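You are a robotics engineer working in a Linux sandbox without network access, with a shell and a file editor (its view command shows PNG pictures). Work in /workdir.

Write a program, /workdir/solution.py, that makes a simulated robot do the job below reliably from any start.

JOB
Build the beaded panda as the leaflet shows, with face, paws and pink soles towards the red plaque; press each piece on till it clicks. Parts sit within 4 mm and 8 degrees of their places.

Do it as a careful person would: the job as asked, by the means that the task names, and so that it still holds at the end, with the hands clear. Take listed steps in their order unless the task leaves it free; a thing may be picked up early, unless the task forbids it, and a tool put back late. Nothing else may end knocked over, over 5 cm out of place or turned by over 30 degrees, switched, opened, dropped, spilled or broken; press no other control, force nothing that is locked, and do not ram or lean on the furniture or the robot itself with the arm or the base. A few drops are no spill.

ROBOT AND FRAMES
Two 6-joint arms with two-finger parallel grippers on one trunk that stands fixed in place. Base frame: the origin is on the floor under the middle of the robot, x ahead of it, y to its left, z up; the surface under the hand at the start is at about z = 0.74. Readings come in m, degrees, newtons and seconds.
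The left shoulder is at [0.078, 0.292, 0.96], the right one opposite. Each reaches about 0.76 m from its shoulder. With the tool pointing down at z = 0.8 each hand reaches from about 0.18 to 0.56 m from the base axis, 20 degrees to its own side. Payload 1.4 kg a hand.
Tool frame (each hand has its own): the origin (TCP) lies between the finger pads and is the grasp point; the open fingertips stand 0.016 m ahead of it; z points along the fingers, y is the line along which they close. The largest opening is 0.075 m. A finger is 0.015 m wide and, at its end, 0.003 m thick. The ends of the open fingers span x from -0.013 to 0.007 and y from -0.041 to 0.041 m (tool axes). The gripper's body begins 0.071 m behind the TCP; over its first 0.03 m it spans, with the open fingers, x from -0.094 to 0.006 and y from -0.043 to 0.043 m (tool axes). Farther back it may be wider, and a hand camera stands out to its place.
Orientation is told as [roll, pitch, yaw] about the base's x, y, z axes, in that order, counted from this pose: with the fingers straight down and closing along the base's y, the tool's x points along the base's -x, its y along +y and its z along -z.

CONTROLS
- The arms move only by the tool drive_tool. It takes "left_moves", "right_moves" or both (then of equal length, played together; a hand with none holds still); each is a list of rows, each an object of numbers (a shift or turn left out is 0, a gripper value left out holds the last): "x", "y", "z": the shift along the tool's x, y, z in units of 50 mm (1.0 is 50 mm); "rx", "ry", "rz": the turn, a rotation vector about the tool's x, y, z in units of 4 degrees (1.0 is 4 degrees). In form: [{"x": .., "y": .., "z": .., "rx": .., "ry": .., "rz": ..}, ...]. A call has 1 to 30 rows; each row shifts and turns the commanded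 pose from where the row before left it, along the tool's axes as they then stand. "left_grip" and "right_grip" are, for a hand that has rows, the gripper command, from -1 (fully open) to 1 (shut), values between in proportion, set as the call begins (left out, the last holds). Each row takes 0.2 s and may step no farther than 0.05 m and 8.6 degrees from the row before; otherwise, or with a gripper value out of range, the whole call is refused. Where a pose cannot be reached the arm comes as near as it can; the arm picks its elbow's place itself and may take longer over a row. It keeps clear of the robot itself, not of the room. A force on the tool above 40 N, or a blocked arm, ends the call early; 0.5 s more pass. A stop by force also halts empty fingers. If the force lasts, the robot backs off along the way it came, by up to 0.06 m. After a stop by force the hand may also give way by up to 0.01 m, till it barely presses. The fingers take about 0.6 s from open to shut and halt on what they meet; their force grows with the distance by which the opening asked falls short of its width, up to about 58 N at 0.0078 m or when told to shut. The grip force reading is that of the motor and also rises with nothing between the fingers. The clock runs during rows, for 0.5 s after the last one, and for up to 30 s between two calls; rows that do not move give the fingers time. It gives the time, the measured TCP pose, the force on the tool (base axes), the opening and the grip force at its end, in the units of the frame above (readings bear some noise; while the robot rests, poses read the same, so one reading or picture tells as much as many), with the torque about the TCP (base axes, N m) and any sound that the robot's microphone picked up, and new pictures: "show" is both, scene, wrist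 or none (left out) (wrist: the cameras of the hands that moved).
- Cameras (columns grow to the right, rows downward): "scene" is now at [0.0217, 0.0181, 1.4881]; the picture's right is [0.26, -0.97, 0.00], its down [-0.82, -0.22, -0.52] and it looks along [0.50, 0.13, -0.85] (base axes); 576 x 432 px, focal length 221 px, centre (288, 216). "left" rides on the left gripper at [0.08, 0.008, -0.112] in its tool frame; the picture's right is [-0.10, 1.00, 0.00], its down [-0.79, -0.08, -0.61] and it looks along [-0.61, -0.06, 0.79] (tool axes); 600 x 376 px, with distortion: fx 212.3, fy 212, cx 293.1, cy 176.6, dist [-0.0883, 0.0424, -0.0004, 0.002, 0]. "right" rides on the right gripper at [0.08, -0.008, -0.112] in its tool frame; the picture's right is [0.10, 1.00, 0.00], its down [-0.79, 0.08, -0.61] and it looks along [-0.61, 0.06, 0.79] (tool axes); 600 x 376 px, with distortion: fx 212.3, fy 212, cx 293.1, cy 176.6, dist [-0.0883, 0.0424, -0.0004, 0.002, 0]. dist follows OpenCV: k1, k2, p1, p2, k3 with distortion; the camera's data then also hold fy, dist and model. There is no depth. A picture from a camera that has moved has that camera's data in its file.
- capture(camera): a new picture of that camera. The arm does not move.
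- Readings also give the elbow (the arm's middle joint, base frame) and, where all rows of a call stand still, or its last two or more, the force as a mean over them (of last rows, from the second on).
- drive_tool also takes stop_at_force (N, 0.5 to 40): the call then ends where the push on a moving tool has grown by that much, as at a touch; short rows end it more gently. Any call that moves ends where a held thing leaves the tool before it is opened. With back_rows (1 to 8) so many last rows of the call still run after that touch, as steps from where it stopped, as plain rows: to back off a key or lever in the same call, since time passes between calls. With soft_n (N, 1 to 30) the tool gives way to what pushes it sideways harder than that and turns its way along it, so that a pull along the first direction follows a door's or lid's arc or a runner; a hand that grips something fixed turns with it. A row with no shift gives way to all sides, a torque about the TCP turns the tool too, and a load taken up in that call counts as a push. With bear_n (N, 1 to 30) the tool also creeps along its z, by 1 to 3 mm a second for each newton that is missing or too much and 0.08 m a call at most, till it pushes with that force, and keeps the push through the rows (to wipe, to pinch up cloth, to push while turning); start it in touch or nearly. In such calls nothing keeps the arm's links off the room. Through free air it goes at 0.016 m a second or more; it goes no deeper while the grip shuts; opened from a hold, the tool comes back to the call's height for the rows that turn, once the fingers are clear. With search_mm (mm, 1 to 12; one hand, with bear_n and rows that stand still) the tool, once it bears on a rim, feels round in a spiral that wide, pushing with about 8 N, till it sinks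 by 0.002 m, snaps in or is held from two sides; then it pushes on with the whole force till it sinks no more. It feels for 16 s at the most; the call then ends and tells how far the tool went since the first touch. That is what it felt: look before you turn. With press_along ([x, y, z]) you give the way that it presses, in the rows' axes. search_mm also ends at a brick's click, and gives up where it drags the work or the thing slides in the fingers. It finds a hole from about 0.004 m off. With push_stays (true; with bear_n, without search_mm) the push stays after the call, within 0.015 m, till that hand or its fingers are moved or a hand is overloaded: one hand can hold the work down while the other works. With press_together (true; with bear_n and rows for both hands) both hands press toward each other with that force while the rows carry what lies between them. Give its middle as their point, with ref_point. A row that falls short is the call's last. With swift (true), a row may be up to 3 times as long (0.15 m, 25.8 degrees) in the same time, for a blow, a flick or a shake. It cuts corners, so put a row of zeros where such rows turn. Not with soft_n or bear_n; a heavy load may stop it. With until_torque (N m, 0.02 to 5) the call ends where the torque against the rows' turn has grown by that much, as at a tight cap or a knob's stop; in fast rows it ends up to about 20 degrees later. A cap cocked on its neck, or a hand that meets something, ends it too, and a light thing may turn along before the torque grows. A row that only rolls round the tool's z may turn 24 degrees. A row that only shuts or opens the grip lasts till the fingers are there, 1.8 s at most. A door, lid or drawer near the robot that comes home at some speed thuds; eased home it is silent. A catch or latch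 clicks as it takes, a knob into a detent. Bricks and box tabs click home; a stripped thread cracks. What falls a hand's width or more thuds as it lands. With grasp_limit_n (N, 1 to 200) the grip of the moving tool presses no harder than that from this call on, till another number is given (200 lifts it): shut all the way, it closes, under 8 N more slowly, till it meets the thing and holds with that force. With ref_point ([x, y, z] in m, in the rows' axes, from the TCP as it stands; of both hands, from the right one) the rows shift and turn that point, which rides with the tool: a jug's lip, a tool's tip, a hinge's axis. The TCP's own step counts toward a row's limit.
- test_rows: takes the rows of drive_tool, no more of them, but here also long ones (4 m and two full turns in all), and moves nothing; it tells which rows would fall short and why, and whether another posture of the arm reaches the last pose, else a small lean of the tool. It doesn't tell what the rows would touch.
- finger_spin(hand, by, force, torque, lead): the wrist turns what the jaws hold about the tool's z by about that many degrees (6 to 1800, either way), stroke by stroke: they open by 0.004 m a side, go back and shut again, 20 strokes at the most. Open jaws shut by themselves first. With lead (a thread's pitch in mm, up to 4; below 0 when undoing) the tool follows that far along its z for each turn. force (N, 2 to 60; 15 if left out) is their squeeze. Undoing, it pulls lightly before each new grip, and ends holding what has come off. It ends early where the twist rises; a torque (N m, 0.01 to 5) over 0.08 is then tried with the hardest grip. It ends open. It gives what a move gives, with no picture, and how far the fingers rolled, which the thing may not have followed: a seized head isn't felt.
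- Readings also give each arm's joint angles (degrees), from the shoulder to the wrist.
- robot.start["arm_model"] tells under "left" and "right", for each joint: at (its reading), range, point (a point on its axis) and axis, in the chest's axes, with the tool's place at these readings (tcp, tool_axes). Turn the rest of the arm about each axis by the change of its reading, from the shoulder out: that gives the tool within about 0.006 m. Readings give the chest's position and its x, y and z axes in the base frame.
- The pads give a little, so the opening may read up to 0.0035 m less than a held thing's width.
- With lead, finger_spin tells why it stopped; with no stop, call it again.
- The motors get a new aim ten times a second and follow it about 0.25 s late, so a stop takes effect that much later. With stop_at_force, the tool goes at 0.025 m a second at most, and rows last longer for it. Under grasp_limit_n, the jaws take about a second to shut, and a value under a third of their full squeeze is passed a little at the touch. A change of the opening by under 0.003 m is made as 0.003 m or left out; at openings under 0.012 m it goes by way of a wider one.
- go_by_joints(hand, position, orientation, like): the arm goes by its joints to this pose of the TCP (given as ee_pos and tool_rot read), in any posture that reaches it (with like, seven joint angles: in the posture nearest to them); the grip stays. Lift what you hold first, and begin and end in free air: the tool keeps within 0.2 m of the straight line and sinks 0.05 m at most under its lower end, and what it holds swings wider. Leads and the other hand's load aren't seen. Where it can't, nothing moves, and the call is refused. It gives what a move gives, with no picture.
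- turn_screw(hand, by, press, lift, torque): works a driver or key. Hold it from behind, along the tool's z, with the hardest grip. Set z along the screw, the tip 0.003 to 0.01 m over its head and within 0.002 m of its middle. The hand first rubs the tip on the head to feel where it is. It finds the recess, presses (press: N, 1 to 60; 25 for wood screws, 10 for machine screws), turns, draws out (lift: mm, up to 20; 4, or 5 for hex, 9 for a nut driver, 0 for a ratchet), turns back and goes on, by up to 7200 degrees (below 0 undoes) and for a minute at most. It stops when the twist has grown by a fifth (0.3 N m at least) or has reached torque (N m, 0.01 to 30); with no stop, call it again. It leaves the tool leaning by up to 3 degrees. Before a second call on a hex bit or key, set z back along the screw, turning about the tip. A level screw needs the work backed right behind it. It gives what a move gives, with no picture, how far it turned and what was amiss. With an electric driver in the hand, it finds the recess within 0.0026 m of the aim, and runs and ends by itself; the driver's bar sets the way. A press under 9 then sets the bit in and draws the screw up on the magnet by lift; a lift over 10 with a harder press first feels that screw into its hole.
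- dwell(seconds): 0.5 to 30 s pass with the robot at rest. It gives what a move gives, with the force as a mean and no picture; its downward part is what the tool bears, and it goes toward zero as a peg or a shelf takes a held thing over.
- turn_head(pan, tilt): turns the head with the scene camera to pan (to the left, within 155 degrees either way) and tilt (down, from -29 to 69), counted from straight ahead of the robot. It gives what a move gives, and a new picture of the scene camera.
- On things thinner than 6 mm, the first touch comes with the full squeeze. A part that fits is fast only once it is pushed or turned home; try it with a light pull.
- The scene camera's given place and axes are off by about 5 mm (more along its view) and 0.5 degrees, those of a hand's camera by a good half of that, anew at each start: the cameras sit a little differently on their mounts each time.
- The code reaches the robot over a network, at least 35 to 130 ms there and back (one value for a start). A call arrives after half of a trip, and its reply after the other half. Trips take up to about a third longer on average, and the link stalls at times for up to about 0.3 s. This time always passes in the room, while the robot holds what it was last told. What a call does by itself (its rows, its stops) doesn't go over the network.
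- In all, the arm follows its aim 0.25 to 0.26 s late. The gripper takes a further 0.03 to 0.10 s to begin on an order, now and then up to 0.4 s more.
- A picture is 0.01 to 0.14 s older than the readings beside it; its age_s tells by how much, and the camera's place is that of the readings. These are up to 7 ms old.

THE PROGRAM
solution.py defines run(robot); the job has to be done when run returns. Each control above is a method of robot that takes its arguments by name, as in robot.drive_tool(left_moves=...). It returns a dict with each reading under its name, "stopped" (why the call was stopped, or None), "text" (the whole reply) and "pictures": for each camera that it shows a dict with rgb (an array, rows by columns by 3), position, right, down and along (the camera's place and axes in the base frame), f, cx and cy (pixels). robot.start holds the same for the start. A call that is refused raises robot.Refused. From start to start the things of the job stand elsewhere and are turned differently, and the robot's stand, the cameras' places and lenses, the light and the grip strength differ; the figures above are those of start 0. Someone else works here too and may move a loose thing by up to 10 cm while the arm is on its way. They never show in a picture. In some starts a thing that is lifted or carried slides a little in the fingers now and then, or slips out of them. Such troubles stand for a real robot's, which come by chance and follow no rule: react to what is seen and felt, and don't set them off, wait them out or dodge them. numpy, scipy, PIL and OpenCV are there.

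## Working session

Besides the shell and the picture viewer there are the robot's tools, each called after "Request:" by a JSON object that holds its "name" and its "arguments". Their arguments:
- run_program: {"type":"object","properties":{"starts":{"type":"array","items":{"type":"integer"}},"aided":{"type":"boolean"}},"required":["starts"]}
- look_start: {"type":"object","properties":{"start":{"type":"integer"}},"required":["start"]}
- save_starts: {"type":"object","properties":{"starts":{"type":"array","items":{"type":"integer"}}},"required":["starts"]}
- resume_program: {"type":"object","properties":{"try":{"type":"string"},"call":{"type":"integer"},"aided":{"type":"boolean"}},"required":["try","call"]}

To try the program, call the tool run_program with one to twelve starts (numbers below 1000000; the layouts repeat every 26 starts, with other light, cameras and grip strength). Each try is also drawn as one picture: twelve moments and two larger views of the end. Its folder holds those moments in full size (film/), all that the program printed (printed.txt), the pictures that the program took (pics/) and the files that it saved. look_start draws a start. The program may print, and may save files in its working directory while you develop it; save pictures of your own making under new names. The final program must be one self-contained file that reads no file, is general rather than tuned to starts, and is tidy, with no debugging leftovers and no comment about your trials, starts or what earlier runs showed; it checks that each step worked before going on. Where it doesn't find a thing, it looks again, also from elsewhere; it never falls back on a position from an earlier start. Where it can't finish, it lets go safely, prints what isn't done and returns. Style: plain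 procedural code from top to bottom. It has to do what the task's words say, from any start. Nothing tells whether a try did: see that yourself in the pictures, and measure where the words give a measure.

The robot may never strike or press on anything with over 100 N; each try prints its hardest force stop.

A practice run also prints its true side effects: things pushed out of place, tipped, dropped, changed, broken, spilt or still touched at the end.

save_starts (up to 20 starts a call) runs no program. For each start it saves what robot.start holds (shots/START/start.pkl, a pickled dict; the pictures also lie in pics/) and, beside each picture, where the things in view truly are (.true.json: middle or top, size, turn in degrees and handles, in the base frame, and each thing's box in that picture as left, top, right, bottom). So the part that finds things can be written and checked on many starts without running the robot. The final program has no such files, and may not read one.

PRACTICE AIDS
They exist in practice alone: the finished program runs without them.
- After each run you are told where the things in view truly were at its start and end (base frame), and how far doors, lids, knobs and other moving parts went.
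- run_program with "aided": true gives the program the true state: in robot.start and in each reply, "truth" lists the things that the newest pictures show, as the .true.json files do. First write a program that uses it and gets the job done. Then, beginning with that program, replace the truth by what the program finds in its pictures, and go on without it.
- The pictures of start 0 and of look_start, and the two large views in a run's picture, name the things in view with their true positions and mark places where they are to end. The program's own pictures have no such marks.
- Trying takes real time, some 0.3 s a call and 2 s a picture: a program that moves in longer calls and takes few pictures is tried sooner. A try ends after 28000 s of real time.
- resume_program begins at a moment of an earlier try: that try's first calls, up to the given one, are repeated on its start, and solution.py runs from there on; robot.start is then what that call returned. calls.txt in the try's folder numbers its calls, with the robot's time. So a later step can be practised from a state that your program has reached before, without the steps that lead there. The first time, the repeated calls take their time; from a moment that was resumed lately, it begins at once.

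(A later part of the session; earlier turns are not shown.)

View /tmp/all0.png

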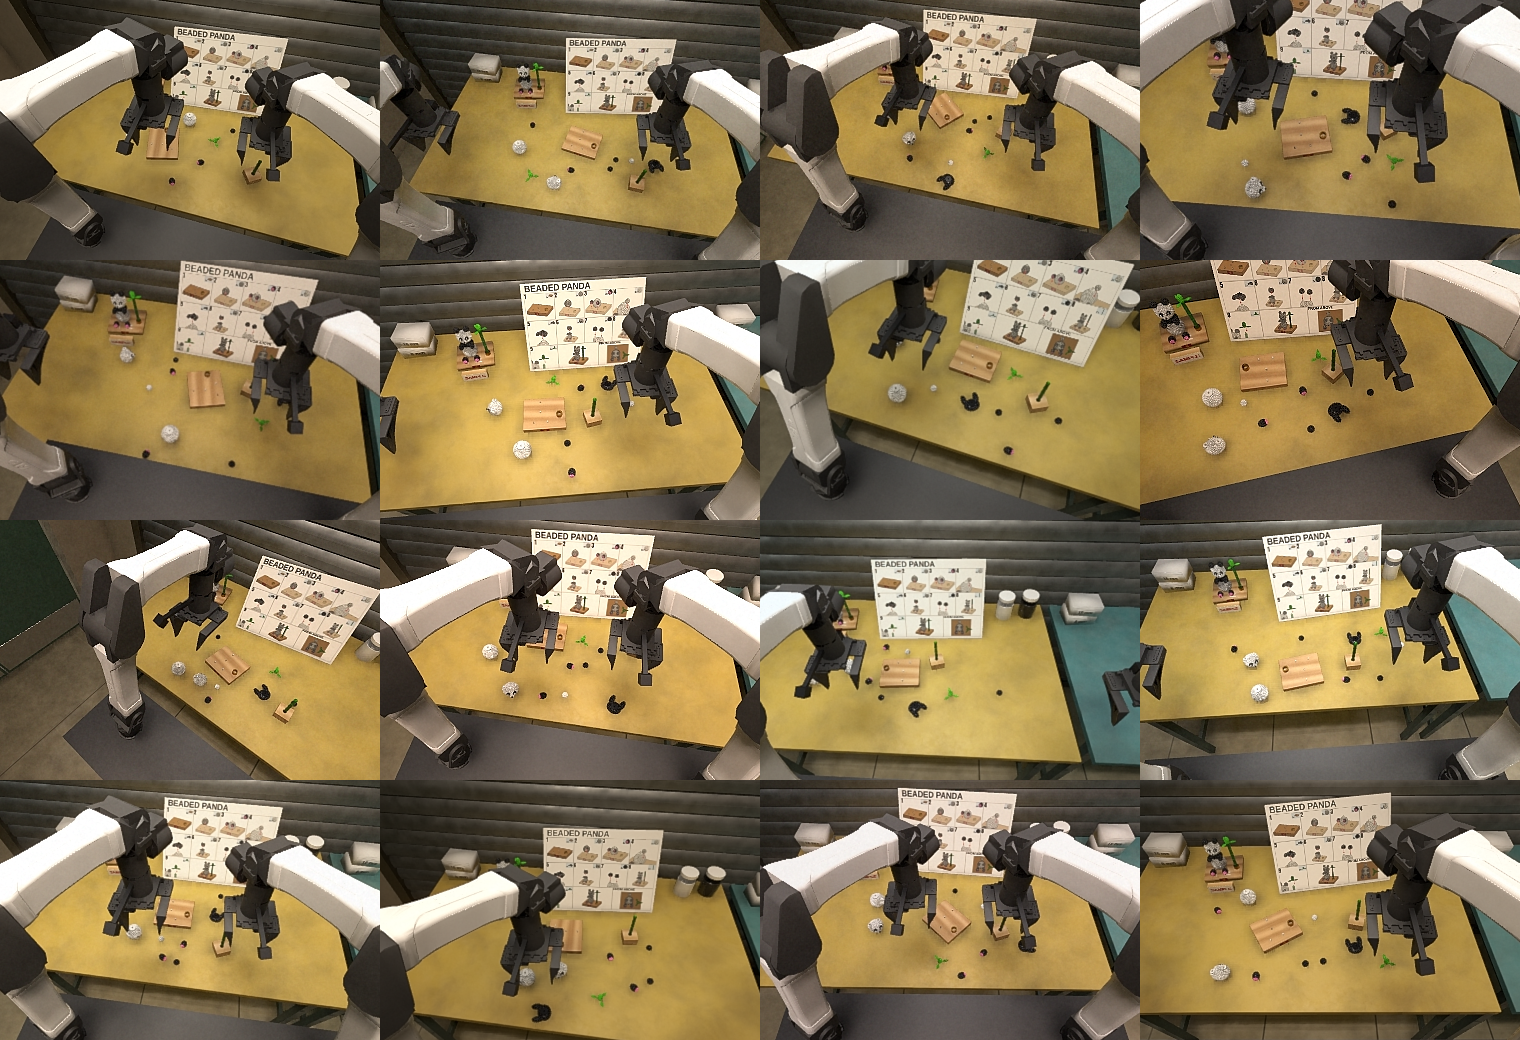

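```bash
mkdir -p /workdir/dev; cd /workdir; cat > dev/lib0.py <<'EOF'
import numpy as np, cv2, pickle, os, time
from scipy.spatial.transform import Rotation as Rot
R0=np.diag([-1.,1,-1])
def rpy(r,p,y): return Rot.from_euler('xyz',[r,p,y],degrees=True).as_matrix()@R0
S={}
def init(robot):
    S['robot']=robot; S['last']=robot.start; S['log']=[]
    for h in('left','right'): S[h]=meas(h)
def meas(h,r=None):
    r=r or S['last']
    return np.array(r[h+'_ee_pos']), rpy(*r[h+'_tool_rot'])
def rows_to(p0,R0_,p1,R1,step=0.03,turn=6.0,nmin=1):
    rv=Rot.from_matrix(R0_.T@R1).as_rotvec()
    n=max(nmin,int(np.ceil(np.linalg.norm(p1-p0)/step)),int(np.ceil(np.degrees(np.linalg.norm(rv))/turn)))
    rows=[];R=R0_.copy();dR=Rot.from_rotvec(rv/n).as_matrix()
    for i in range(n):
        d=R.T@(p1-p0)/n/0.05; w=np.degrees(rv/n)/4
        rows.append(dict(x=d[0],y=d[1],z=d[2],rx=w[0],ry=w[1],rz=w[2])); R=R@dR
    return [{k:float(v) for k,v in r.items()} for r in rows]
def drive(h,rows,grip=None,**kw):
    a={h+'_moves':rows}
    if grip is not None: a[h+'_grip']=grip
    r=S['robot'].drive_tool(**a,**kw); S['last']=r
    return r
def go(h,p,R,grip=None,step=0.03,turn=6.0,**kw):
    p=np.array(p,float)
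    rows=rows_to(*S[h],p,R,step,turn)
    while rows:
        r=drive(h,rows[:30],grip,**kw); rows=rows[30:]
    S[h]=(p,R)
    pm,Rm=meas(h)
    print('go',h,np.round(p,4),'err mm',np.round((pm-p)*1000,1),'deg',np.round(Rot.from_matrix(Rm@R.T).as_rotvec(degrees=True),1),'F',r[h+'_ft_force'],r['stopped'])
    return r
def snap(cam,tag=''):
    r=S['robot'].capture(camera=cam)
    S['log'].append((tag,cam,r,S['last']))
    return r
def save(name='log.pkl'):
    pickle.dump(S['log'],open(name,'wb'))
EOF
cat > /tmp/e1.py <<'EOF'
def run(robot):
    init(robot)
    print(os.getcwd(), os.listdir('.'))
    print(robot.start.get('truth'))
    h='right'
    go(h,[0.40,-0.10,1.02],rpy(0,-30,10))
    go(h,[0.50,-0.05,1.02],rpy(0,-60,20))
    r=snap(h,'a'); print(r.keys()); print(r['text'])
    for z in (1.02,0.92):
        for y in (0.0,-0.15):
            go(h,[0.62,y,z],rpy(0,-60,5)); snap(h)
    go(h,[0.5,-0.15,1.02],rpy(0,-30,5))
    h='left'
    go(h,[0.45,0.35,1.0],rpy(0,-30,0))
    go(h,[0.62,0.33,0.92],rpy(0,-50,0)); snap(h)
    go(h,[0.62,0.33,0.86],rpy(0,-45,0)); snap(h)
    go(h,[0.5,0.33,0.98],rpy(0,-30,0)); snap(h)
    print(S['last']['text'])
    save()
EOF
cat dev/lib0.py /tmp/e1.py > solution.py
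```

```text
(no output)
```

Request:
{"name": "run_program", "arguments": {"starts": [1], "aided": true}}

```text
start 1: the program ran to its end; ended at 19 s after 19 calls; force stops 0; side effects: none; picture: runs/004_start1/film.png
truly, at the start (base frame, m): panda plinth middle [0.501, 0.023, 0.757], turned -102.0 degrees; panda body middle [0.435, 0.267, 0.769], turned -144.0 degrees; panda shoulder yoke middle [0.436, -0.264, 0.753], turned -73.0 degrees; panda head middle [0.31, 0.105, 0.765], turned 94.0 degrees; panda ear middle [0.399, -0.094, 0.749], turned -117.0 degrees; panda foot middle [0.559, 0.246, 0.751], turned 98.0 degrees; panda ear middle [0.442, -0.114, 0.749], turned -171.0 degrees; panda foot middle [0.372, 0.052, 0.751], turned 175.0 degrees; panda tail middle [0.445, -0.174, 0.749], turned 118.0 degrees; bamboo stalk middle [0.35, -0.19, 0.808], turned -95.0 degrees; bamboo sprig middle [0.323, 0.201, 0.753], turned 154.0 degrees; stalk holder middle [0.35, -0.19, 0.755], turned -95.0 degrees
truly, at the end (base frame, m): panda plinth middle [0.501, 0.023, 0.757], turned -102.0 degrees; panda body middle [0.435, 0.267, 0.769], turned -144.0 degrees; panda shoulder yoke middle [0.436, -0.264, 0.753], turned -73.0 degrees; panda head middle [0.31, 0.105, 0.765], turned 94.0 degrees; panda foot middle [0.559, 0.246, 0.751], turned 98.0 degrees; panda foot middle [0.372, 0.052, 0.751], turned 175.0 degrees; bamboo stalk middle [0.35, -0.19, 0.808], turned -95.0 degrees; bamboo sprig middle [0.323, 0.201, 0.753], turned 154.0 degrees; sample sign middle [0.665, 0.298, 0.757], turned -84.0 degrees; stalk holder middle [0.35, -0.19, 0.755], turned -95.0 degrees; leaflet middle [0.772, -0.081, 0.873], turned -83.0 degrees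; sample figure middle [0.771, 0.305, 0.822], turned -82.0 degrees; stock box middle [0.835, 0.536, 0.815], turned -92.0 degrees
0, 'foot_top_z': [0.74, 0.762]}, {'name': 'panda tail', 'centre': [0.445, -0.174, 0.749], 'size': [0.02, 0.02, 0.019], 'yaw': 118.0, 'tilt': 0, 'foot_top_z': [0.74, 0.759]}, {'name': 'bamboo stalk', 'centre': [0.35, -0.19, 0.808], 'size': [0.012, 0.012, 0.124], 'yaw': -95.0, 'tilt': 0, 'foot_top_z': [0.746, 0.87]}, {'name': 'bamboo sprig', 'centre': [0.323, 0.201, 0.753], 'size': [0.045, 0.051, 0.026], 'yaw': 154.0, 'tilt': 0, 'foot_top_z': [0.74, 0.766]}, {'name': 'stalk holder', 'centre': [0.35, -0.19, 0.755], 'size': [0.05, 0.05, 0.03], 'yaw': -95.0, 'tilt': 0, 'foot_top_z': [0.74, 0.77]}]
go right [ 0.4  -0.1   1.02] err mm [ 1.2 -0.8 -1.4] deg [-0.1  0.4 -0.3] F [0.8, 0.6, 0.7] None
go right [ 0.5  -0.05  1.02] err mm [-0.4  1.3  2. ] deg [ 0.3 -0.  -0.3] F [1.2, 0.6, 1.0] None
dict_keys(['stopped', 'text', 'taken', 'truth', 'pictures'])
taken
go right [0.62 0.   1.02] err mm [ 0.3 -1.3  3.4] deg [ 0.3 -0.3 -0.1] F [-4.0, -2.4, -0.7] None
go right [ 0.62 -0.15  1.02] err mm [-1.4  0.9 -2.6] deg [ 0.   0.4 -0.2] F [3.3, 0.8, 1.2] None
go right [0.62 0.   0.92] err mm [-0.1  0.7  2.4] deg [ 0.3 -0.2  0. ] F [-1.5, -1.2, 0.2] None
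go right [ 0.62 -0.15  0.92] err mm [-0.5  1.3 -1.8] deg [-0.2  0.5 -0.2] F [1.3, 0.0, 0.1] None
go right [ 0.5  -0.15  1.02] err mm [ 0.6 -1.9  1.2] deg [-0.3 -0.1 -0.1] F [-2.9, -0.8, -2.3] None
go left [0.45 0.35 1.  ] err mm [-2.4  1.7  0.6] deg [-0.3  0.1 -0. ] F [-0.9, -0.7, -0.2] None
go left [0.62 0.33 0.92] err mm [-2.5  1.5 -0.4] deg [ 0.1  0.4 -0. ] F [-0.8, -0.4, -0.4] None
go left [0.62 0.33 0.86] err mm [-1.4  2.6  1.4] deg [-0.2  0.1 -0. ] F [-1.0, 0.2, -0.1] None
go left [0.5  0.33 0.98] err mm [-3.1 -2.  -4.1] deg [-0.1  0.3  0.3] F [0.8, 0.2, 0.2] None
clock: 19.3
left_ee_pos: [0.4969, 0.328, 0.9759]
left_tool_rot: [-0.1, -29.7, 0.3]
left_ft_force: [0.8, 0.2, 0.2]
left_moment: [0.01, -0.01, 0.03]
left_grip_width: 0.075
left_grip_force: 0.1
left_joint angles: [-4.1, 18.7, 0.0, 85.8, 45.8, 88.0, -3.3]
left_elbow: [0.1641, 0.3069, 1.2101]
right_ee_pos: [0.5008, -0.1519, 1.0214]
right_tool_rot: [-0.3, -30.1, 5.0]
right_ft_force: [0.3, -0.7, 0.0]
right_moment: [0.01, -0.02, -0.02]
right_grip_width: 0.075
right_grip_force: 0.1
right_joint angles: [20.1, 26.9, 0.0, 64.0, 60.0, 97.9, 13.2]
right_elbow: [0.191, -0.252, 1.1951]
left joints allow a turn about the tool's z of: [110.0, -120.0]
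chest position: [-0.0001, 0.0, 0.9599]
chest axes: [[1.0, 0.0, 0.0], [0.0, 1.0, 0.0], [0.0, 0.0, 1.0]]
head pan, tilt: [8.9, 58.3]
```

```bash
cd /workdir; ls -R runs/004_start1 | head -60; head -c 600 runs/004_start1/printed.txt; cat runs/004_start1/calls.txt | cut -c1-200; python3 -c "
import cv2,glob
fs=sorted(glob.glob('runs/004_start1/pics/*.png'))
print(fs)
ims=[cv2.rotate(cv2.imread(f),cv2.ROTATE_180) for f in fs if 'scene' not in f and '000_' not in f]
import numpy as np
while len(ims)%2: ims.append(ims[0]*0)
cv2.imwrite('/tmp/m.png',np.vstack([np.hstack(ims[i:i+2]) for i in range(0,len(ims),2)]))
"
```

```text
runs/004_start1:
calls.txt
film
film.png
log.pkl
pics
printed.txt
solution.py

runs/004_start1/film:
00_0s.png
01_0s.png
02_5s.png
03_5s.png
04_5s.png
05_10s.png
06_10s.png
07_16s.png
08_16s.png
09_16s.png
10_19s.png
11_19s.png

runs/004_start1/pics:
000_left.json
000_left.png
000_right.json
000_right.png
000_scene.json
000_scene.png
003_right.json
003_right.png
006_right.json
006_right.png
008_right.json
008_right.png
010_right.json
010_right.png
013_right.json
013_right.png
018_left.json
018_left.png
020_left.json
020_left.png
022_left.json
022_left.png
/workdir/runs/004_start1 ['.link', 'solution.py', 'printed.txt', 'pics']
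[{'name': 'panda plinth', 'centre': [0.501, 0.023, 0.757], 'size': [0.14, 0.12, 0.034], 'yaw': -102.0, 'tilt': 0, 'foot_top_z': [0.74, 0.774]}, {'name': 'panda body', 'centre': [0.435, 0.267, 0.769], 'size': [0.056, 0.056, 0.058], 'yaw': -144.0, 'tilt': 0, 'foot_top_z': [0.74, 0.798]}, {'name': 'panda shoulder yoke', 'centre': [0.436, -0.264, 0.753], 'size': [0.057, 0.059, 0.027], 'yaw': -73.0, 'tilt': 0, 'foot_top_z': [0.74, 0.767]}, {'name': 'panda head', 'centre': [0.31, 0.105, 0.765], 'size': [0.054, 0.053, 0.05], 'ya1 1.8 s drive_tool
2 3.5 s drive_tool
3 3.6 s capture
4 5.1 s drive_tool
5 5.2 s capture
6 6.8 s drive_tool
7 6.9 s capture
8 8.8 s drive_tool
9 8.9 s capture
10 10.5 s drive_tool
11 10.5 s capture
12 12.4 s drive_tool
13 14.3 s drive_tool
14 16.3 s drive_tool
15 16.3 s capture
16 17.5 s drive_tool
17 17.5 s capture
18 19.3 s drive_tool
19 19.3 s capture
['runs/004_start1/pics/000_left.png', 'runs/004_start1/pics/000_right.png', 'runs/004_start1/pics/000_scene.png', 'runs/004_start1/pics/003_right.png', 'runs/004_start1/pics/006_right.png', 'runs/004_start1/pics/008_right.png', 'runs/004_start1/pics/010_right.png', 'runs/004_start1/pics/013_right.png', 'runs/004_start1/pics/018_left.png', 'runs/004_start1/pics/020_left.png', 'runs/004_start1/pics/022_left.png']
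```

View /tmp/m.png

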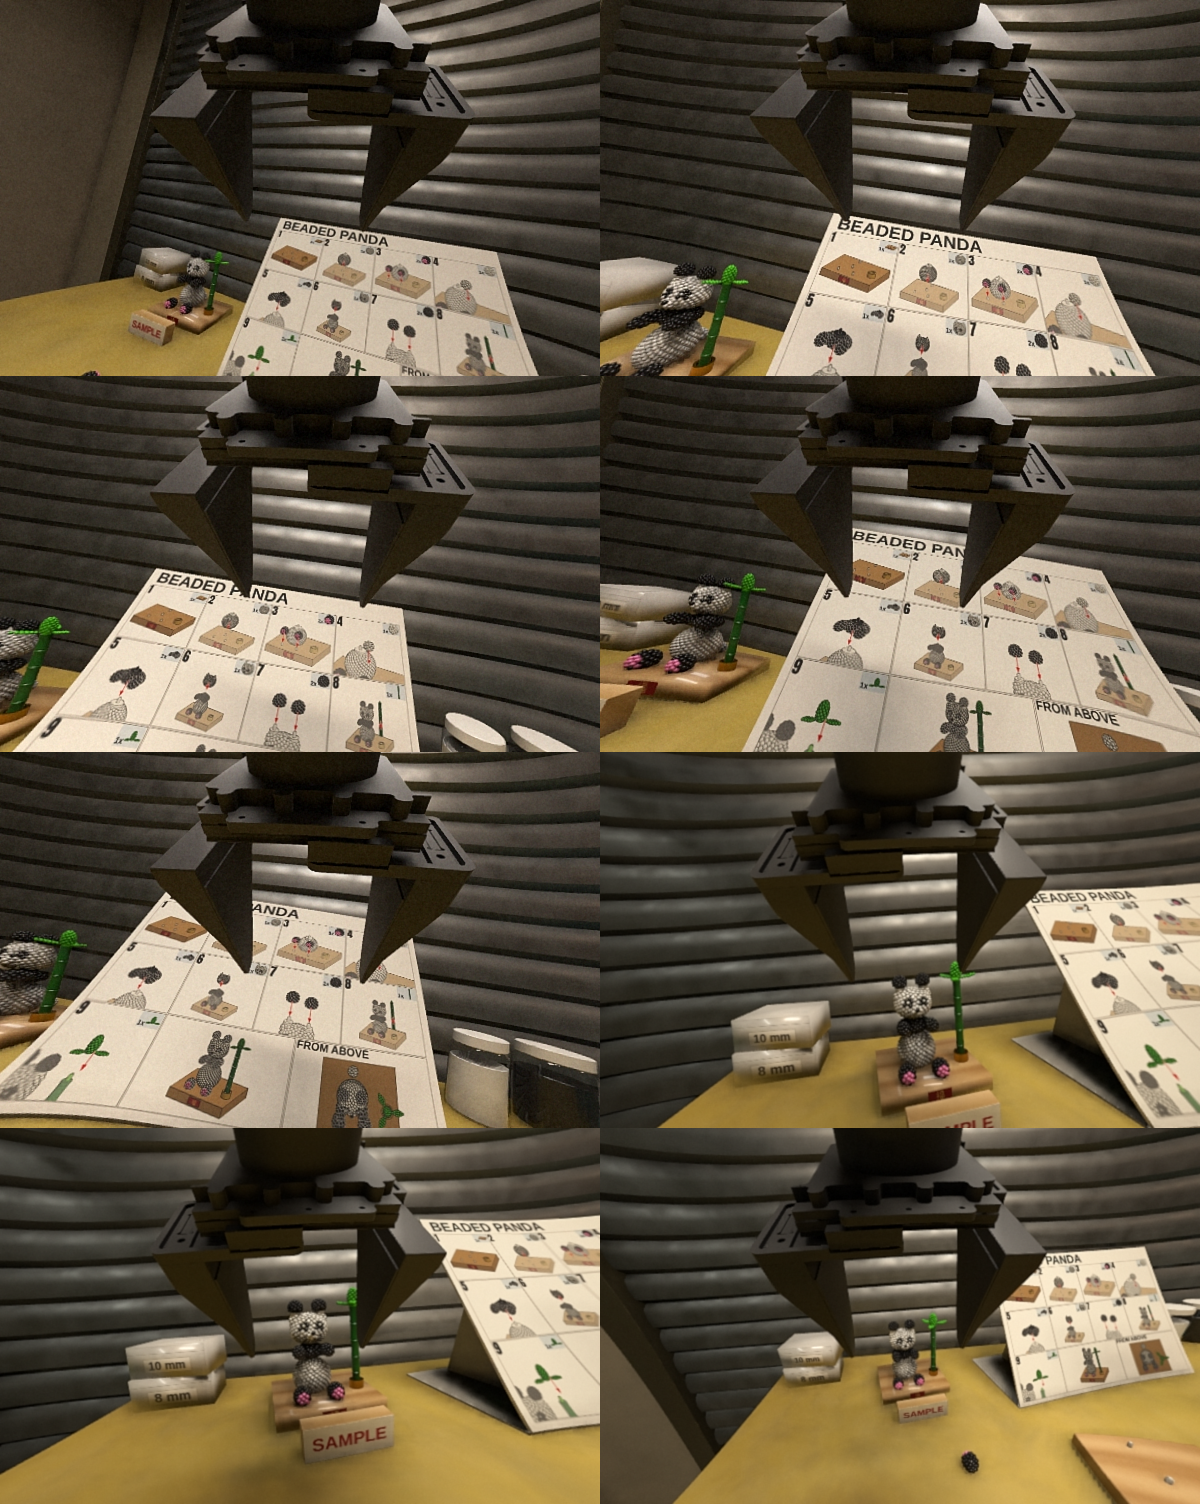

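```bash
cd /workdir; python3 -c "
import pickle
L=pickle.load(open('runs/004_start1/log.pkl','rb'))
seen=set()
for t,c,r,l in L:
    for x in r['truth']:
        if x['name'] not in seen: seen.add(x['name']); print(x)
"
cat > dev/mont.py <<'EOF'
import cv2,glob,sys,numpy as np
def mont(fs,out,cols=2,crop=None,scale=1,rot=True,gamma=1.0):
    ims=[]
    for f in fs:
        im=cv2.imread(f) if isinstance(f,str) else f
        if rot: im=cv2.rotate(im,cv2.ROTATE_180)
        if crop: im=im[crop[1]:crop[3],crop[0]:crop[2]]
        if scale!=1: im=cv2.resize(im,None,fx=scale,fy=scale,interpolation=cv2.INTER_CUBIC)
        if gamma!=1: im=(255*(im/255.)**gamma).astype(np.uint8)
        im=im.copy()
        if isinstance(f,str): cv2.putText(im,f.split('/')[-1][:-4],(3,12),0,0.45,(0,255,255),1)
        ims.append(im)
    while len(ims)%cols: ims.append(ims[0]*0)
    cv2.imwrite(out,np.vstack([np.hstack(ims[i:i+cols]) for i in range(0,len(ims),cols)]))
EOF
cat > /tmp/e1.py <<'EOF'
def run(robot):
    init(robot)
    h='right'
    go(h,[0.40,-0.10,1.02],rpy(0,-30,10))
    # leaflet
    for y,z in ((0.0,0.99),(-0.15,0.99),(-0.15,0.91),(0.0,0.91),(0.0,0.83),(-0.15,0.83)):
        x=0.772+(z-0.873)*0.45-0.05-(y+0.08)*-0.12
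        go(h,[x,y,z],rpy(0,-35,5),grip=-1); snap(h)
    go(h,[0.5,-0.25,1.02],rpy(0,-30,5))
    h='left'
    go(h,[0.45,0.35,1.0],rpy(0,-30,0))
    go(h,[0.70,0.31,0.94],rpy(0,-50,0)); snap(h)
    go(h,[0.74,0.31,0.94],rpy(0,-40,0)); snap(h)
    go(h,[0.78,0.31,0.95],rpy(0,-25,0)); snap(h)
    go(h,[0.72,0.40,0.92],rpy(0,-40,-50)); snap(h)
    go(h,[0.5,0.33,0.98],rpy(0,-30,0))
    # plinth
    for yaw in (-60,0,-100):
        go(h,[0.50,0.05,0.90],rpy(0,0,yaw))
        d=np.array([np.cos(np.radians(yaw)),np.sin(np.radians(yaw)),0])
        go(h,np.array([0.501,0.023,0.81])+d*0.03,rpy(0,0,yaw)); snap(h)
    go(h,[0.50,0.05,0.90],rpy(0,0,-30))
    for p in ([0.435,0.267,0.83],[0.31,0.105,0.82],[0.323,0.201,0.80],[0.372,0.052,0.79],[0.559,0.246,0.79]):
        go(h,[p[0],p[1],0.88],rpy(0,0,-30))
        for yaw in (-100,-30,40):
            d=np.array([np.cos(np.radians(yaw)),np.sin(np.radians(yaw)),0])
            go(h,np.array(p)+d*0.02,rpy(0,0,yaw),turn=8); snap(h)
        go(h,[p[0],p[1],0.88],rpy(0,0,-30),turn=8)
    go(h,[0.3,0.4,0.98],rpy(0,0,0))
    h='right'
    for p in ([0.436,-0.264,0.80],[0.442,-0.114,0.79],[0.445,-0.174,0.79]):
        go(h,[p[0],p[1],0.95],rpy(0,0,30))
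        for yaw in (100,-60):
            d=np.array([np.cos(np.radians(yaw)),np.sin(np.radians(yaw)),0])
            go(h,[p[0],p[1],0.92],rpy(0,0,yaw),turn=8)
            go(h,np.array(p)+d*0.02,rpy(0,0,yaw),turn=8); snap(h)
            go(h,[p[0],p[1],0.92],rpy(0,0,yaw),turn=8)
    go(h,[0.35,-0.19,0.92],rpy(0,0,0)); snap(h)
    go(h,[0.30,-0.19,0.92],rpy(0,-20,0)); snap(h)
    save()
EOF
cat dev/lib0.py /tmp/e1.py > solution.py
```

```text
{'name': 'panda plinth', 'centre': [0.501, 0.023, 0.757], 'size': [0.14, 0.12, 0.034], 'yaw': -102.0, 'tilt': 0, 'foot_top_z': [0.74, 0.774]}
{'name': 'panda body', 'centre': [0.435, 0.267, 0.769], 'size': [0.056, 0.056, 0.058], 'yaw': -144.0, 'tilt': 0, 'foot_top_z': [0.74, 0.798]}
{'name': 'panda shoulder yoke', 'centre': [0.436, -0.264, 0.753], 'size': [0.057, 0.059, 0.027], 'yaw': -73.0, 'tilt': 0, 'foot_top_z': [0.74, 0.767]}
{'name': 'panda head', 'centre': [0.31, 0.105, 0.765], 'size': [0.054, 0.053, 0.05], 'yaw': 94.0, 'tilt': 0, 'foot_top_z': [0.74, 0.79]}
{'name': 'panda ear', 'centre': [0.399, -0.094, 0.749], 'size': [0.022, 0.022, 0.018], 'yaw': -117.0, 'tilt': 0, 'foot_top_z': [0.74, 0.758]}
{'name': 'panda foot', 'centre': [0.559, 0.246, 0.751], 'size': [0.024, 0.03, 0.022], 'yaw': 98.0, 'tilt': 0, 'foot_top_z': [0.74, 0.762]}
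{'name': 'panda tail', 'centre': [0.445, -0.174, 0.749], 'size': [0.02, 0.02, 0.019], 'yaw': 118.0, 'tilt': 0, 'foot_top_z': [0.74, 0.759]}
{'name': 'bamboo stalk', 'centre': [0.35, -0.19, 0.808], 'size': [0.012, 0.012, 0.124], 'yaw': -95.0, 'tilt': 0, 'foot_top_z': [0.746, 0.87]}
{'name': 'bamboo sprig', 'centre': [0.323, 0.201, 0.753], 'size': [0.045, 0.051, 0.026], 'yaw': 154.0, 'tilt': 0, 'foot_top_z': [0.74, 0.766]}
{'name': 'leaflet', 'centre': [0.772, -0.081, 0.873], 'size': [0.42, 0.193, 0.265], 'yaw': -83.0, 'tilt': 0, 'foot_top_z': [0.74, 1.005]}
{'name': 'stalk holder', 'centre': [0.35, -0.19, 0.755], 'size': [0.05, 0.05, 0.03], 'yaw': -95.0, 'tilt': 0, 'foot_top_z': [0.74, 0.77]}
{'name': 'sample sign', 'centre': [0.665, 0.298, 0.757], 'size': [0.09, 0.02, 0.035], 'yaw': -84.0, 'tilt': 0, 'foot_top_z': [0.74, 0.775]}
{'name': 'sample figure', 'centre': [0.771, 0.305, 0.822], 'size': [0.15, 0.12, 0.164], 'yaw': -82.0, 'tilt': 0, 'foot_top_z': [0.74, 0.904]}
{'name': 'stock jar', 'centre': [0.838, -0.4, 0.795], 'size': [0.072, 0.072, 0.11], 'yaw': -50.0, 'tilt': 0, 'foot_top_z': [0.74, 0.85]}
{'name': 'stock box', 'centre': [0.835, 0.536, 0.815], 'size': [0.12, 0.085, 0.05], 'yaw': -92.0, 'tilt': 0, 'foot_top_z': [0.79, 0.84]}
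```

Request:
{"name": "run_program", "arguments": {"starts": [1], "aided": true}}

```text
start 1: the program ran to its end; ended at 153 s after 106 calls; force stops 2, the hardest at 46 N; side effects: none; picture: runs/005_start1/film.png
truly, at the start (base frame, m): panda plinth middle [0.501, 0.023, 0.757], turned -102.0 degrees; panda body middle [0.435, 0.267, 0.769], turned -144.0 degrees; panda shoulder yoke middle [0.436, -0.264, 0.753], turned -73.0 degrees; panda head middle [0.31, 0.105, 0.765], turned 94.0 degrees; panda ear middle [0.399, -0.094, 0.749], turned -117.0 degrees; panda foot middle [0.559, 0.246, 0.751], turned 98.0 degrees; panda ear middle [0.442, -0.114, 0.749], turned -171.0 degrees; panda foot middle [0.372, 0.052, 0.751], turned 175.0 degrees; panda tail middle [0.445, -0.174, 0.749], turned 118.0 degrees; bamboo stalk middle [0.35, -0.19, 0.808], turned -95.0 degrees; bamboo sprig middle [0.323, 0.201, 0.753], turned 154.0 degrees; stalk holder middle [0.35, -0.19, 0.755], turned -95.0 degrees
truly, at the end (base frame, m): panda plinth middle [0.516, 0.025, 0.757], turned -100.0 degrees; panda body middle [0.38, 0.28, 0.769], turned -122.0 degrees; panda shoulder yoke middle [0.436, -0.264, 0.753], turned -73.0 degrees; panda head middle [0.31, 0.105, 0.765], turned 94.0 degrees; panda ear middle [0.399, -0.094, 0.749], turned -117.0 degrees; panda foot middle [0.559, 0.246, 0.751], turned 98.0 degrees; panda ear middle [0.442, -0.114, 0.749], turned -171.0 degrees; panda foot middle [0.376, 0.05, 0.751], turned 166.0 degrees; panda tail middle [0.445, -0.174, 0.749], turned 118.0 degrees; bamboo stalk middle [0.35, -0.19, 0.808], turned -95.0 degrees; bamboo sprig middle [0.323, 0.201, 0.753], turned 154.0 degrees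; stalk holder middle [0.35, -0.19, 0.755], turned -95.0 degrees; sample sign middle [0.665, 0.298, 0.757], turned -84.0 degrees
0.436 -0.264  0.95 ] err mm [-223.1  -82.    36.3] deg [-0.5  2.9  2.8] F [1.3, 0.0, 0.2] None
go right [ 0.436 -0.264  0.92 ] err mm [-225.6  -82.    36.4] deg [-0.4  3.1  3. ] F [1.0, -0.2, 1.5] None
go right [ 0.4325 -0.2443  0.8   ] err mm [-228.7  -90.4   75.3] deg [-0.6  3.   3. ] F [1.4, 0.3, 0.3] None
go right [ 0.436 -0.264  0.92 ] err mm [-223.8  -87.1   71.9] deg [-0.5  3.3  3.1] F [-1.8, 0.3, -1.8] None
go right [ 0.436 -0.264  0.92 ] err mm [-220.5  -86.    73.3] deg [-0.4  3.2  3.5] F [-0.3, -1.3, 0.2] None
go right [ 0.446  -0.2813  0.8   ] err mm [-224.8  -86.3   74.9] deg [-0.6  2.8  3. ] F [-0.8, -0.7, 1.0] None
go right [ 0.436 -0.264  0.92 ] err mm [-222.8  -89.6   70.9] deg [-0.2  3.5  2.8] F [-0.1, -0.5, -0.9] None
go right [ 0.442 -0.114  0.95 ] err mm [-228.2  -87.    71.4] deg [-0.6  2.9  2.6] F [-0.1, -0.7, -0.9] None
go right [ 0.442 -0.114  0.92 ] err mm [-229.3  -86.4   72.3] deg [-0.8  3.3  2.5] F [1.6, -0.2, 1.6] None
go right [ 0.4385 -0.0943  0.79  ] err mm [-235.6  -92.7   85.2] deg [-0.5  3.   2.9] F [-0.3, 0.3, 0.0] None
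go right [ 0.442 -0.114  0.92 ] err mm [-230.3  -87.3   81.4] deg [-0.8  3.5  3. ] F [-0.4, -0.1, -0.9] None
go right [ 0.442 -0.114  0.92 ] err mm [-227.5  -87.3   82.9] deg [-0.4  3.   3.2] F [1.3, 0.3, 0.2] None
go right [ 0.452  -0.1313  0.79  ] err mm [-232.9  -87.1   83.7] deg [-0.3  2.9  3. ] F [0.1, 0.3, 0.6] None
go right [ 0.442 -0.114  0.92 ] err mm [-228.6  -88.    80.5] deg [-0.5  3.2  3. ] F [-0.6, 0.1, -0.8] None
go right [ 0.445 -0.174  0.95 ] err mm [-225.8  -68.4   69.4] deg [ -1.4   2.5 -27.3] F [-1.7, 0.8, -0.3] None
go right [ 0.445 -0.174  0.92 ] err mm [-226.9  -68.5   71.2] deg [ -1.3   2.9 -27.4] F [0.1, -0.6, 0.1] None
go right [ 0.4415 -0.1543  0.79  ] err mm [-223.7  -67.3   68.3] deg [ -1.2   2.5 -27.3] F [0.9, 0.2, 0.2] None
go right [ 0.445 -0.174  0.92 ] err mm [-227.9  -68.9   67.4] deg [ -1.5   3.  -27.3] F [-0.5, -0.6, -1.0] None
go right [ 0.445 -0.174  0.92 ] err mm [-226.6  -68.3   70.5] deg [ -0.9   2.5 -27.1] F [0.1, 0.9, -0.2] None
go right [ 0.455  -0.1913  0.79  ] err mm [-240.1  -69.5   69.8] deg [ -0.9   2.5 -27.1] F [0.6, 0.7, -0.5] None
go right [ 0.445 -0.174  0.92 ] err mm [-226.7  -66.7   70.8] deg [ -1.1   2.8 -27.1] F [-0.4, -0.5, -0.7] None
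go right [ 0.35 -0.19  0.92] err mm [-202.4  -28.5   72.1] deg [ -1.3   2.3 -39.5] F [-0.3, 0.1, 0.3] None
go right [ 0.3  -0.19  0.92] err mm [-158.2  -23.3   71.2] deg [  4.6  18.7 -38.8] F [-0.4, -0.1, 0.8] None
```

```bash
cd /workdir; head -45 runs/005_start1/printed.txt | cut -c1-200; cd dev; python3 -c "
from mont import *
fs=[f for f in sorted(glob.glob('../runs/005_start1/pics/*.png')) if '000_' not in f]
print(len(fs))
mont(fs[:10],'/tmp/m.png')
mont(fs[10:22],'/tmp/m2.png',cols=3)
"
```

```text
go right [ 0.4  -0.1   1.02] err mm [ 1.2 -0.8 -1.4] deg [-0.1  0.4 -0.3] F [0.8, 0.6, 0.7] None
go right [0.7842 0.     0.99  ] err mm [-239.8  -61.9   12.5] deg [-0.7  3.9  3.1] F [0.9, 0.6, 0.2] None
go right [ 0.7662 -0.15    0.99  ] err mm [-230.3  -63.3   17.9] deg [-0.4  3.8  3. ] F [2.0, 0.6, 1.5] None
go right [ 0.7303 -0.15    0.91  ] err mm [-234.1  -66.6   20.8] deg [-0.3  3.4  3.2] F [1.6, -0.1, 0.9] None
go right [0.7483 0.     0.91  ] err mm [-244.5  -65.3   21. ] deg [-0.1  3.   3.3] F [-0.6, -0.6, -0.1] None
go right [0.7123 0.     0.83  ] err mm [-248.3  -68.    19. ] deg [-0.3  3.5  3.3] F [1.0, 0.2, 0.3] None
go right [ 0.6942 -0.15    0.83  ] err mm [-239.1  -70.2   23.6] deg [-0.4  3.5  3. ] F [0.0, 0.6, -0.5] None
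go right [ 0.5  -0.25  1.02] err mm [-221.5  -77.5   32. ] deg [-0.5  3.4  3.1] F [0.6, 0.8, -0.4] None
go left [0.45 0.35 1.  ] err mm [-2.4  1.  -0.2] deg [-0.1  0.3 -0. ] F [-0.4, -0.4, 0.2] None
go left [0.7  0.31 0.94] err mm [-2.5  1.5  0.7] deg [-0.1 -0.1  0. ] F [3.2, 0.2, 0.4] None
go left [0.74 0.31 0.94] err mm [-33.1   1.9 -10.3] deg [-0.1 -5.3  0.1] F [-1.0, 0.2, -0.6] None
go left [0.78 0.31 0.95] err mm [-71.2   1.  -22.5] deg [ -0.1 -20.5  -0.1] F [2.3, -0.2, -0.7] None
go left [0.72 0.4  0.92] err mm [-53.5   1.7 -23.8] deg [  0.5 -22.3   0.3] F [1.6, 0.2, 0.3] None
go left [0.5  0.33 0.98] err mm [ -63.5    1.8 -116.2] deg [ -0.1 -21.6   0. ] F [1.0, -0.1, -1.0] None
go left [0.5  0.05 0.9 ] err mm [ -30.7    2.7 -109.3] deg [ -0.3 -21.8   0.2] F [-2.8, 1.2, 0.0] None
go left [ 0.516 -0.003  0.81 ] err mm [ -8.7  23.9 -22.5] deg [  6.8 -19.7  -2. ] F [-8.6, 6.4, 24.0] None
go left [0.5  0.05 0.9 ] err mm [ -31.4    0.3 -114.7] deg [  0.3 -21.6  -0.2] F [2.0, -0.8, -0.1] None
go left [0.531 0.023 0.81 ] err mm [  1.3  -5.9 -34.1] deg [ -0.2 -22.2  -1.2] F [-6.1, 2.6, 18.9] None
go left [0.5  0.05 0.9 ] err mm [ -31.9   -0.3 -115. ] deg [ -0.1 -21.4   0.5] F [2.0, -2.0, -1.0] None
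go left [ 0.4958 -0.0065  0.81  ] err mm [-17.   35.4 -46.4] deg [ 12.3 -18.4  -2.6] F [-11.3, 5.6, 23.2] None
go left [0.5  0.05 0.9 ] err mm [ -33.6    0.5 -112.4] deg [  0.3 -20.9  -0.4] F [2.4, -1.2, -0.9] None
go left [0.435 0.267 0.88 ] err mm [   4.6  -34.6 -122.1] deg [ -6.9 -25.6  -0.5] F [-0.5, -6.1, 5.9] None
go left [0.4315 0.2473 0.83  ] err mm [ 18.9 -43.1 -62.9] deg [-17.4 -23.7  27.4] F [-2.5, -1.1, 7.1] stopped in row 7 (left hand): the force on the tool passed its limit at 46 N (the readings are fro
go left [0.4523 0.257  0.83  ] err mm [ 11.7 -27.2 -63.3] deg [-15.4 -24.3  27.1] F [1.0, 0.2, -0.7] None
go left [0.4503 0.2799 0.83  ] err mm [ 36.3 -25.7 -45.2] deg [-16.9 -31.7  27. ] F [1.2, 1.9, 7.0] None
go left [0.435 0.267 0.88 ] err mm [-11.5 -28.5 -78.1] deg [-15.6 -24.   27.7] F [1.1, -0.9, -0.7] None
go left [0.31  0.105 0.88 ] err mm [ 75.  -67.1 -60.1] deg [-15.6 -24.1  27.4] F [-1.3, 1.0, -0.2] None
go left [0.3065 0.0853 0.82  ] err mm [110.4 -74.8 -49.5] deg [-15.3 -23.9  27.8] F [0.5, 0.2, 0.7] None
go left [0.3273 0.095  0.82  ] err mm [101.  -65.8 -51.2] deg [-15.  -23.9  27.1] F [1.0, 0.1, -1.3] None
go left [0.3253 0.1179 0.82  ] err mm [104.1 -68.4 -49. ] deg [-15.2 -26.1  28. ] F [0.9, 1.1, 4.5] None
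go left [0.31  0.105 0.88 ] err mm [ 75.8 -65.4 -67.1] deg [-15.5 -23.5  28. ] F [-0.3, -0.7, -1.8] None
go left [0.323 0.201 0.88 ] err mm [ 36.4 -76.  -93.9] deg [-15.3 -23.7  27.8] F [1.9, -1.4, -0.4] None
go left [0.3195 0.1813 0.8   ] err mm [ 66.8 -82.  -34.2] deg [-18.2 -21.   39.9] F [1.2, -1.2, 0.6] stopped in row 9 (left hand): the force on the tool passed its limit at 40 N (the readings are from
go left [0.3403 0.191  0.8   ] err mm [ 58.3 -71.9 -36.5] deg [-19.  -21.8  40.1] F [-0.1, -0.6, 0.2] None
go left [0.3383 0.2139 0.8   ] err mm [ 73.  -68.4 -29.5] deg [-18.7 -28.4  42. ] F [-1.3, 7.1, 8.5] None
go left [0.323 0.201 0.88 ] err mm [ 21.2 -72.7 -54.3] deg [-18.7 -21.2  40.7] F [0.1, 0.2, -0.5] None
go left [0.372 0.052 0.88 ] err mm [89.1  1.  21.5] deg [-19.1 -21.6  40.2] F [-2.4, 1.3, -0.9] None
go left [0.3685 0.0323 0.79  ] err mm [142.7  -7.   40.1] deg [-19.  -21.5  40.9] F [-1.9, 1.1, 0.4] None
go left [0.3893 0.042  0.79  ] err mm [129.    1.   36.3] deg [-18.7 -21.4  40.3] F [2.4, -1.1, 0.2] None
go left [0.3873 0.0649 0.79  ] err mm [117.2  -5.7  25.5] deg [-18.6 -21.3  40.2] F [-0.9, 0.4, -0.6] None
go left [0.372 0.052 0.88 ] err mm [91.7  3.6 16.2] deg [-19.2 -21.1  40.7] F [-0.2, 0.3, -0.8] None
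go left [0.559 0.246 0.88 ] err mm [-73.1  76.6 -17.8] deg [-19.  -21.7  40.5] F [-1.5, 0.0, 0.2] None
go left [0.5555 0.2263 0.79  ] err mm [-22.8  64.    0.6] deg [-19.3 -21.4  40.8] F [-1.8, 0.0, 0.3] None
go left [0.5763 0.236  0.79  ] err mm [-33.7  74.1  -0.2] deg [-18.8 -21.9  40.2] F [-0.1, 0.0, 0.4] None
go left [0.5743 0.2589 0.79  ] err mm [-47.3  65.9 -12.7] deg [-18.9 -21.3  40.5] F [1.2, 0.0, 0.0] None
36
```

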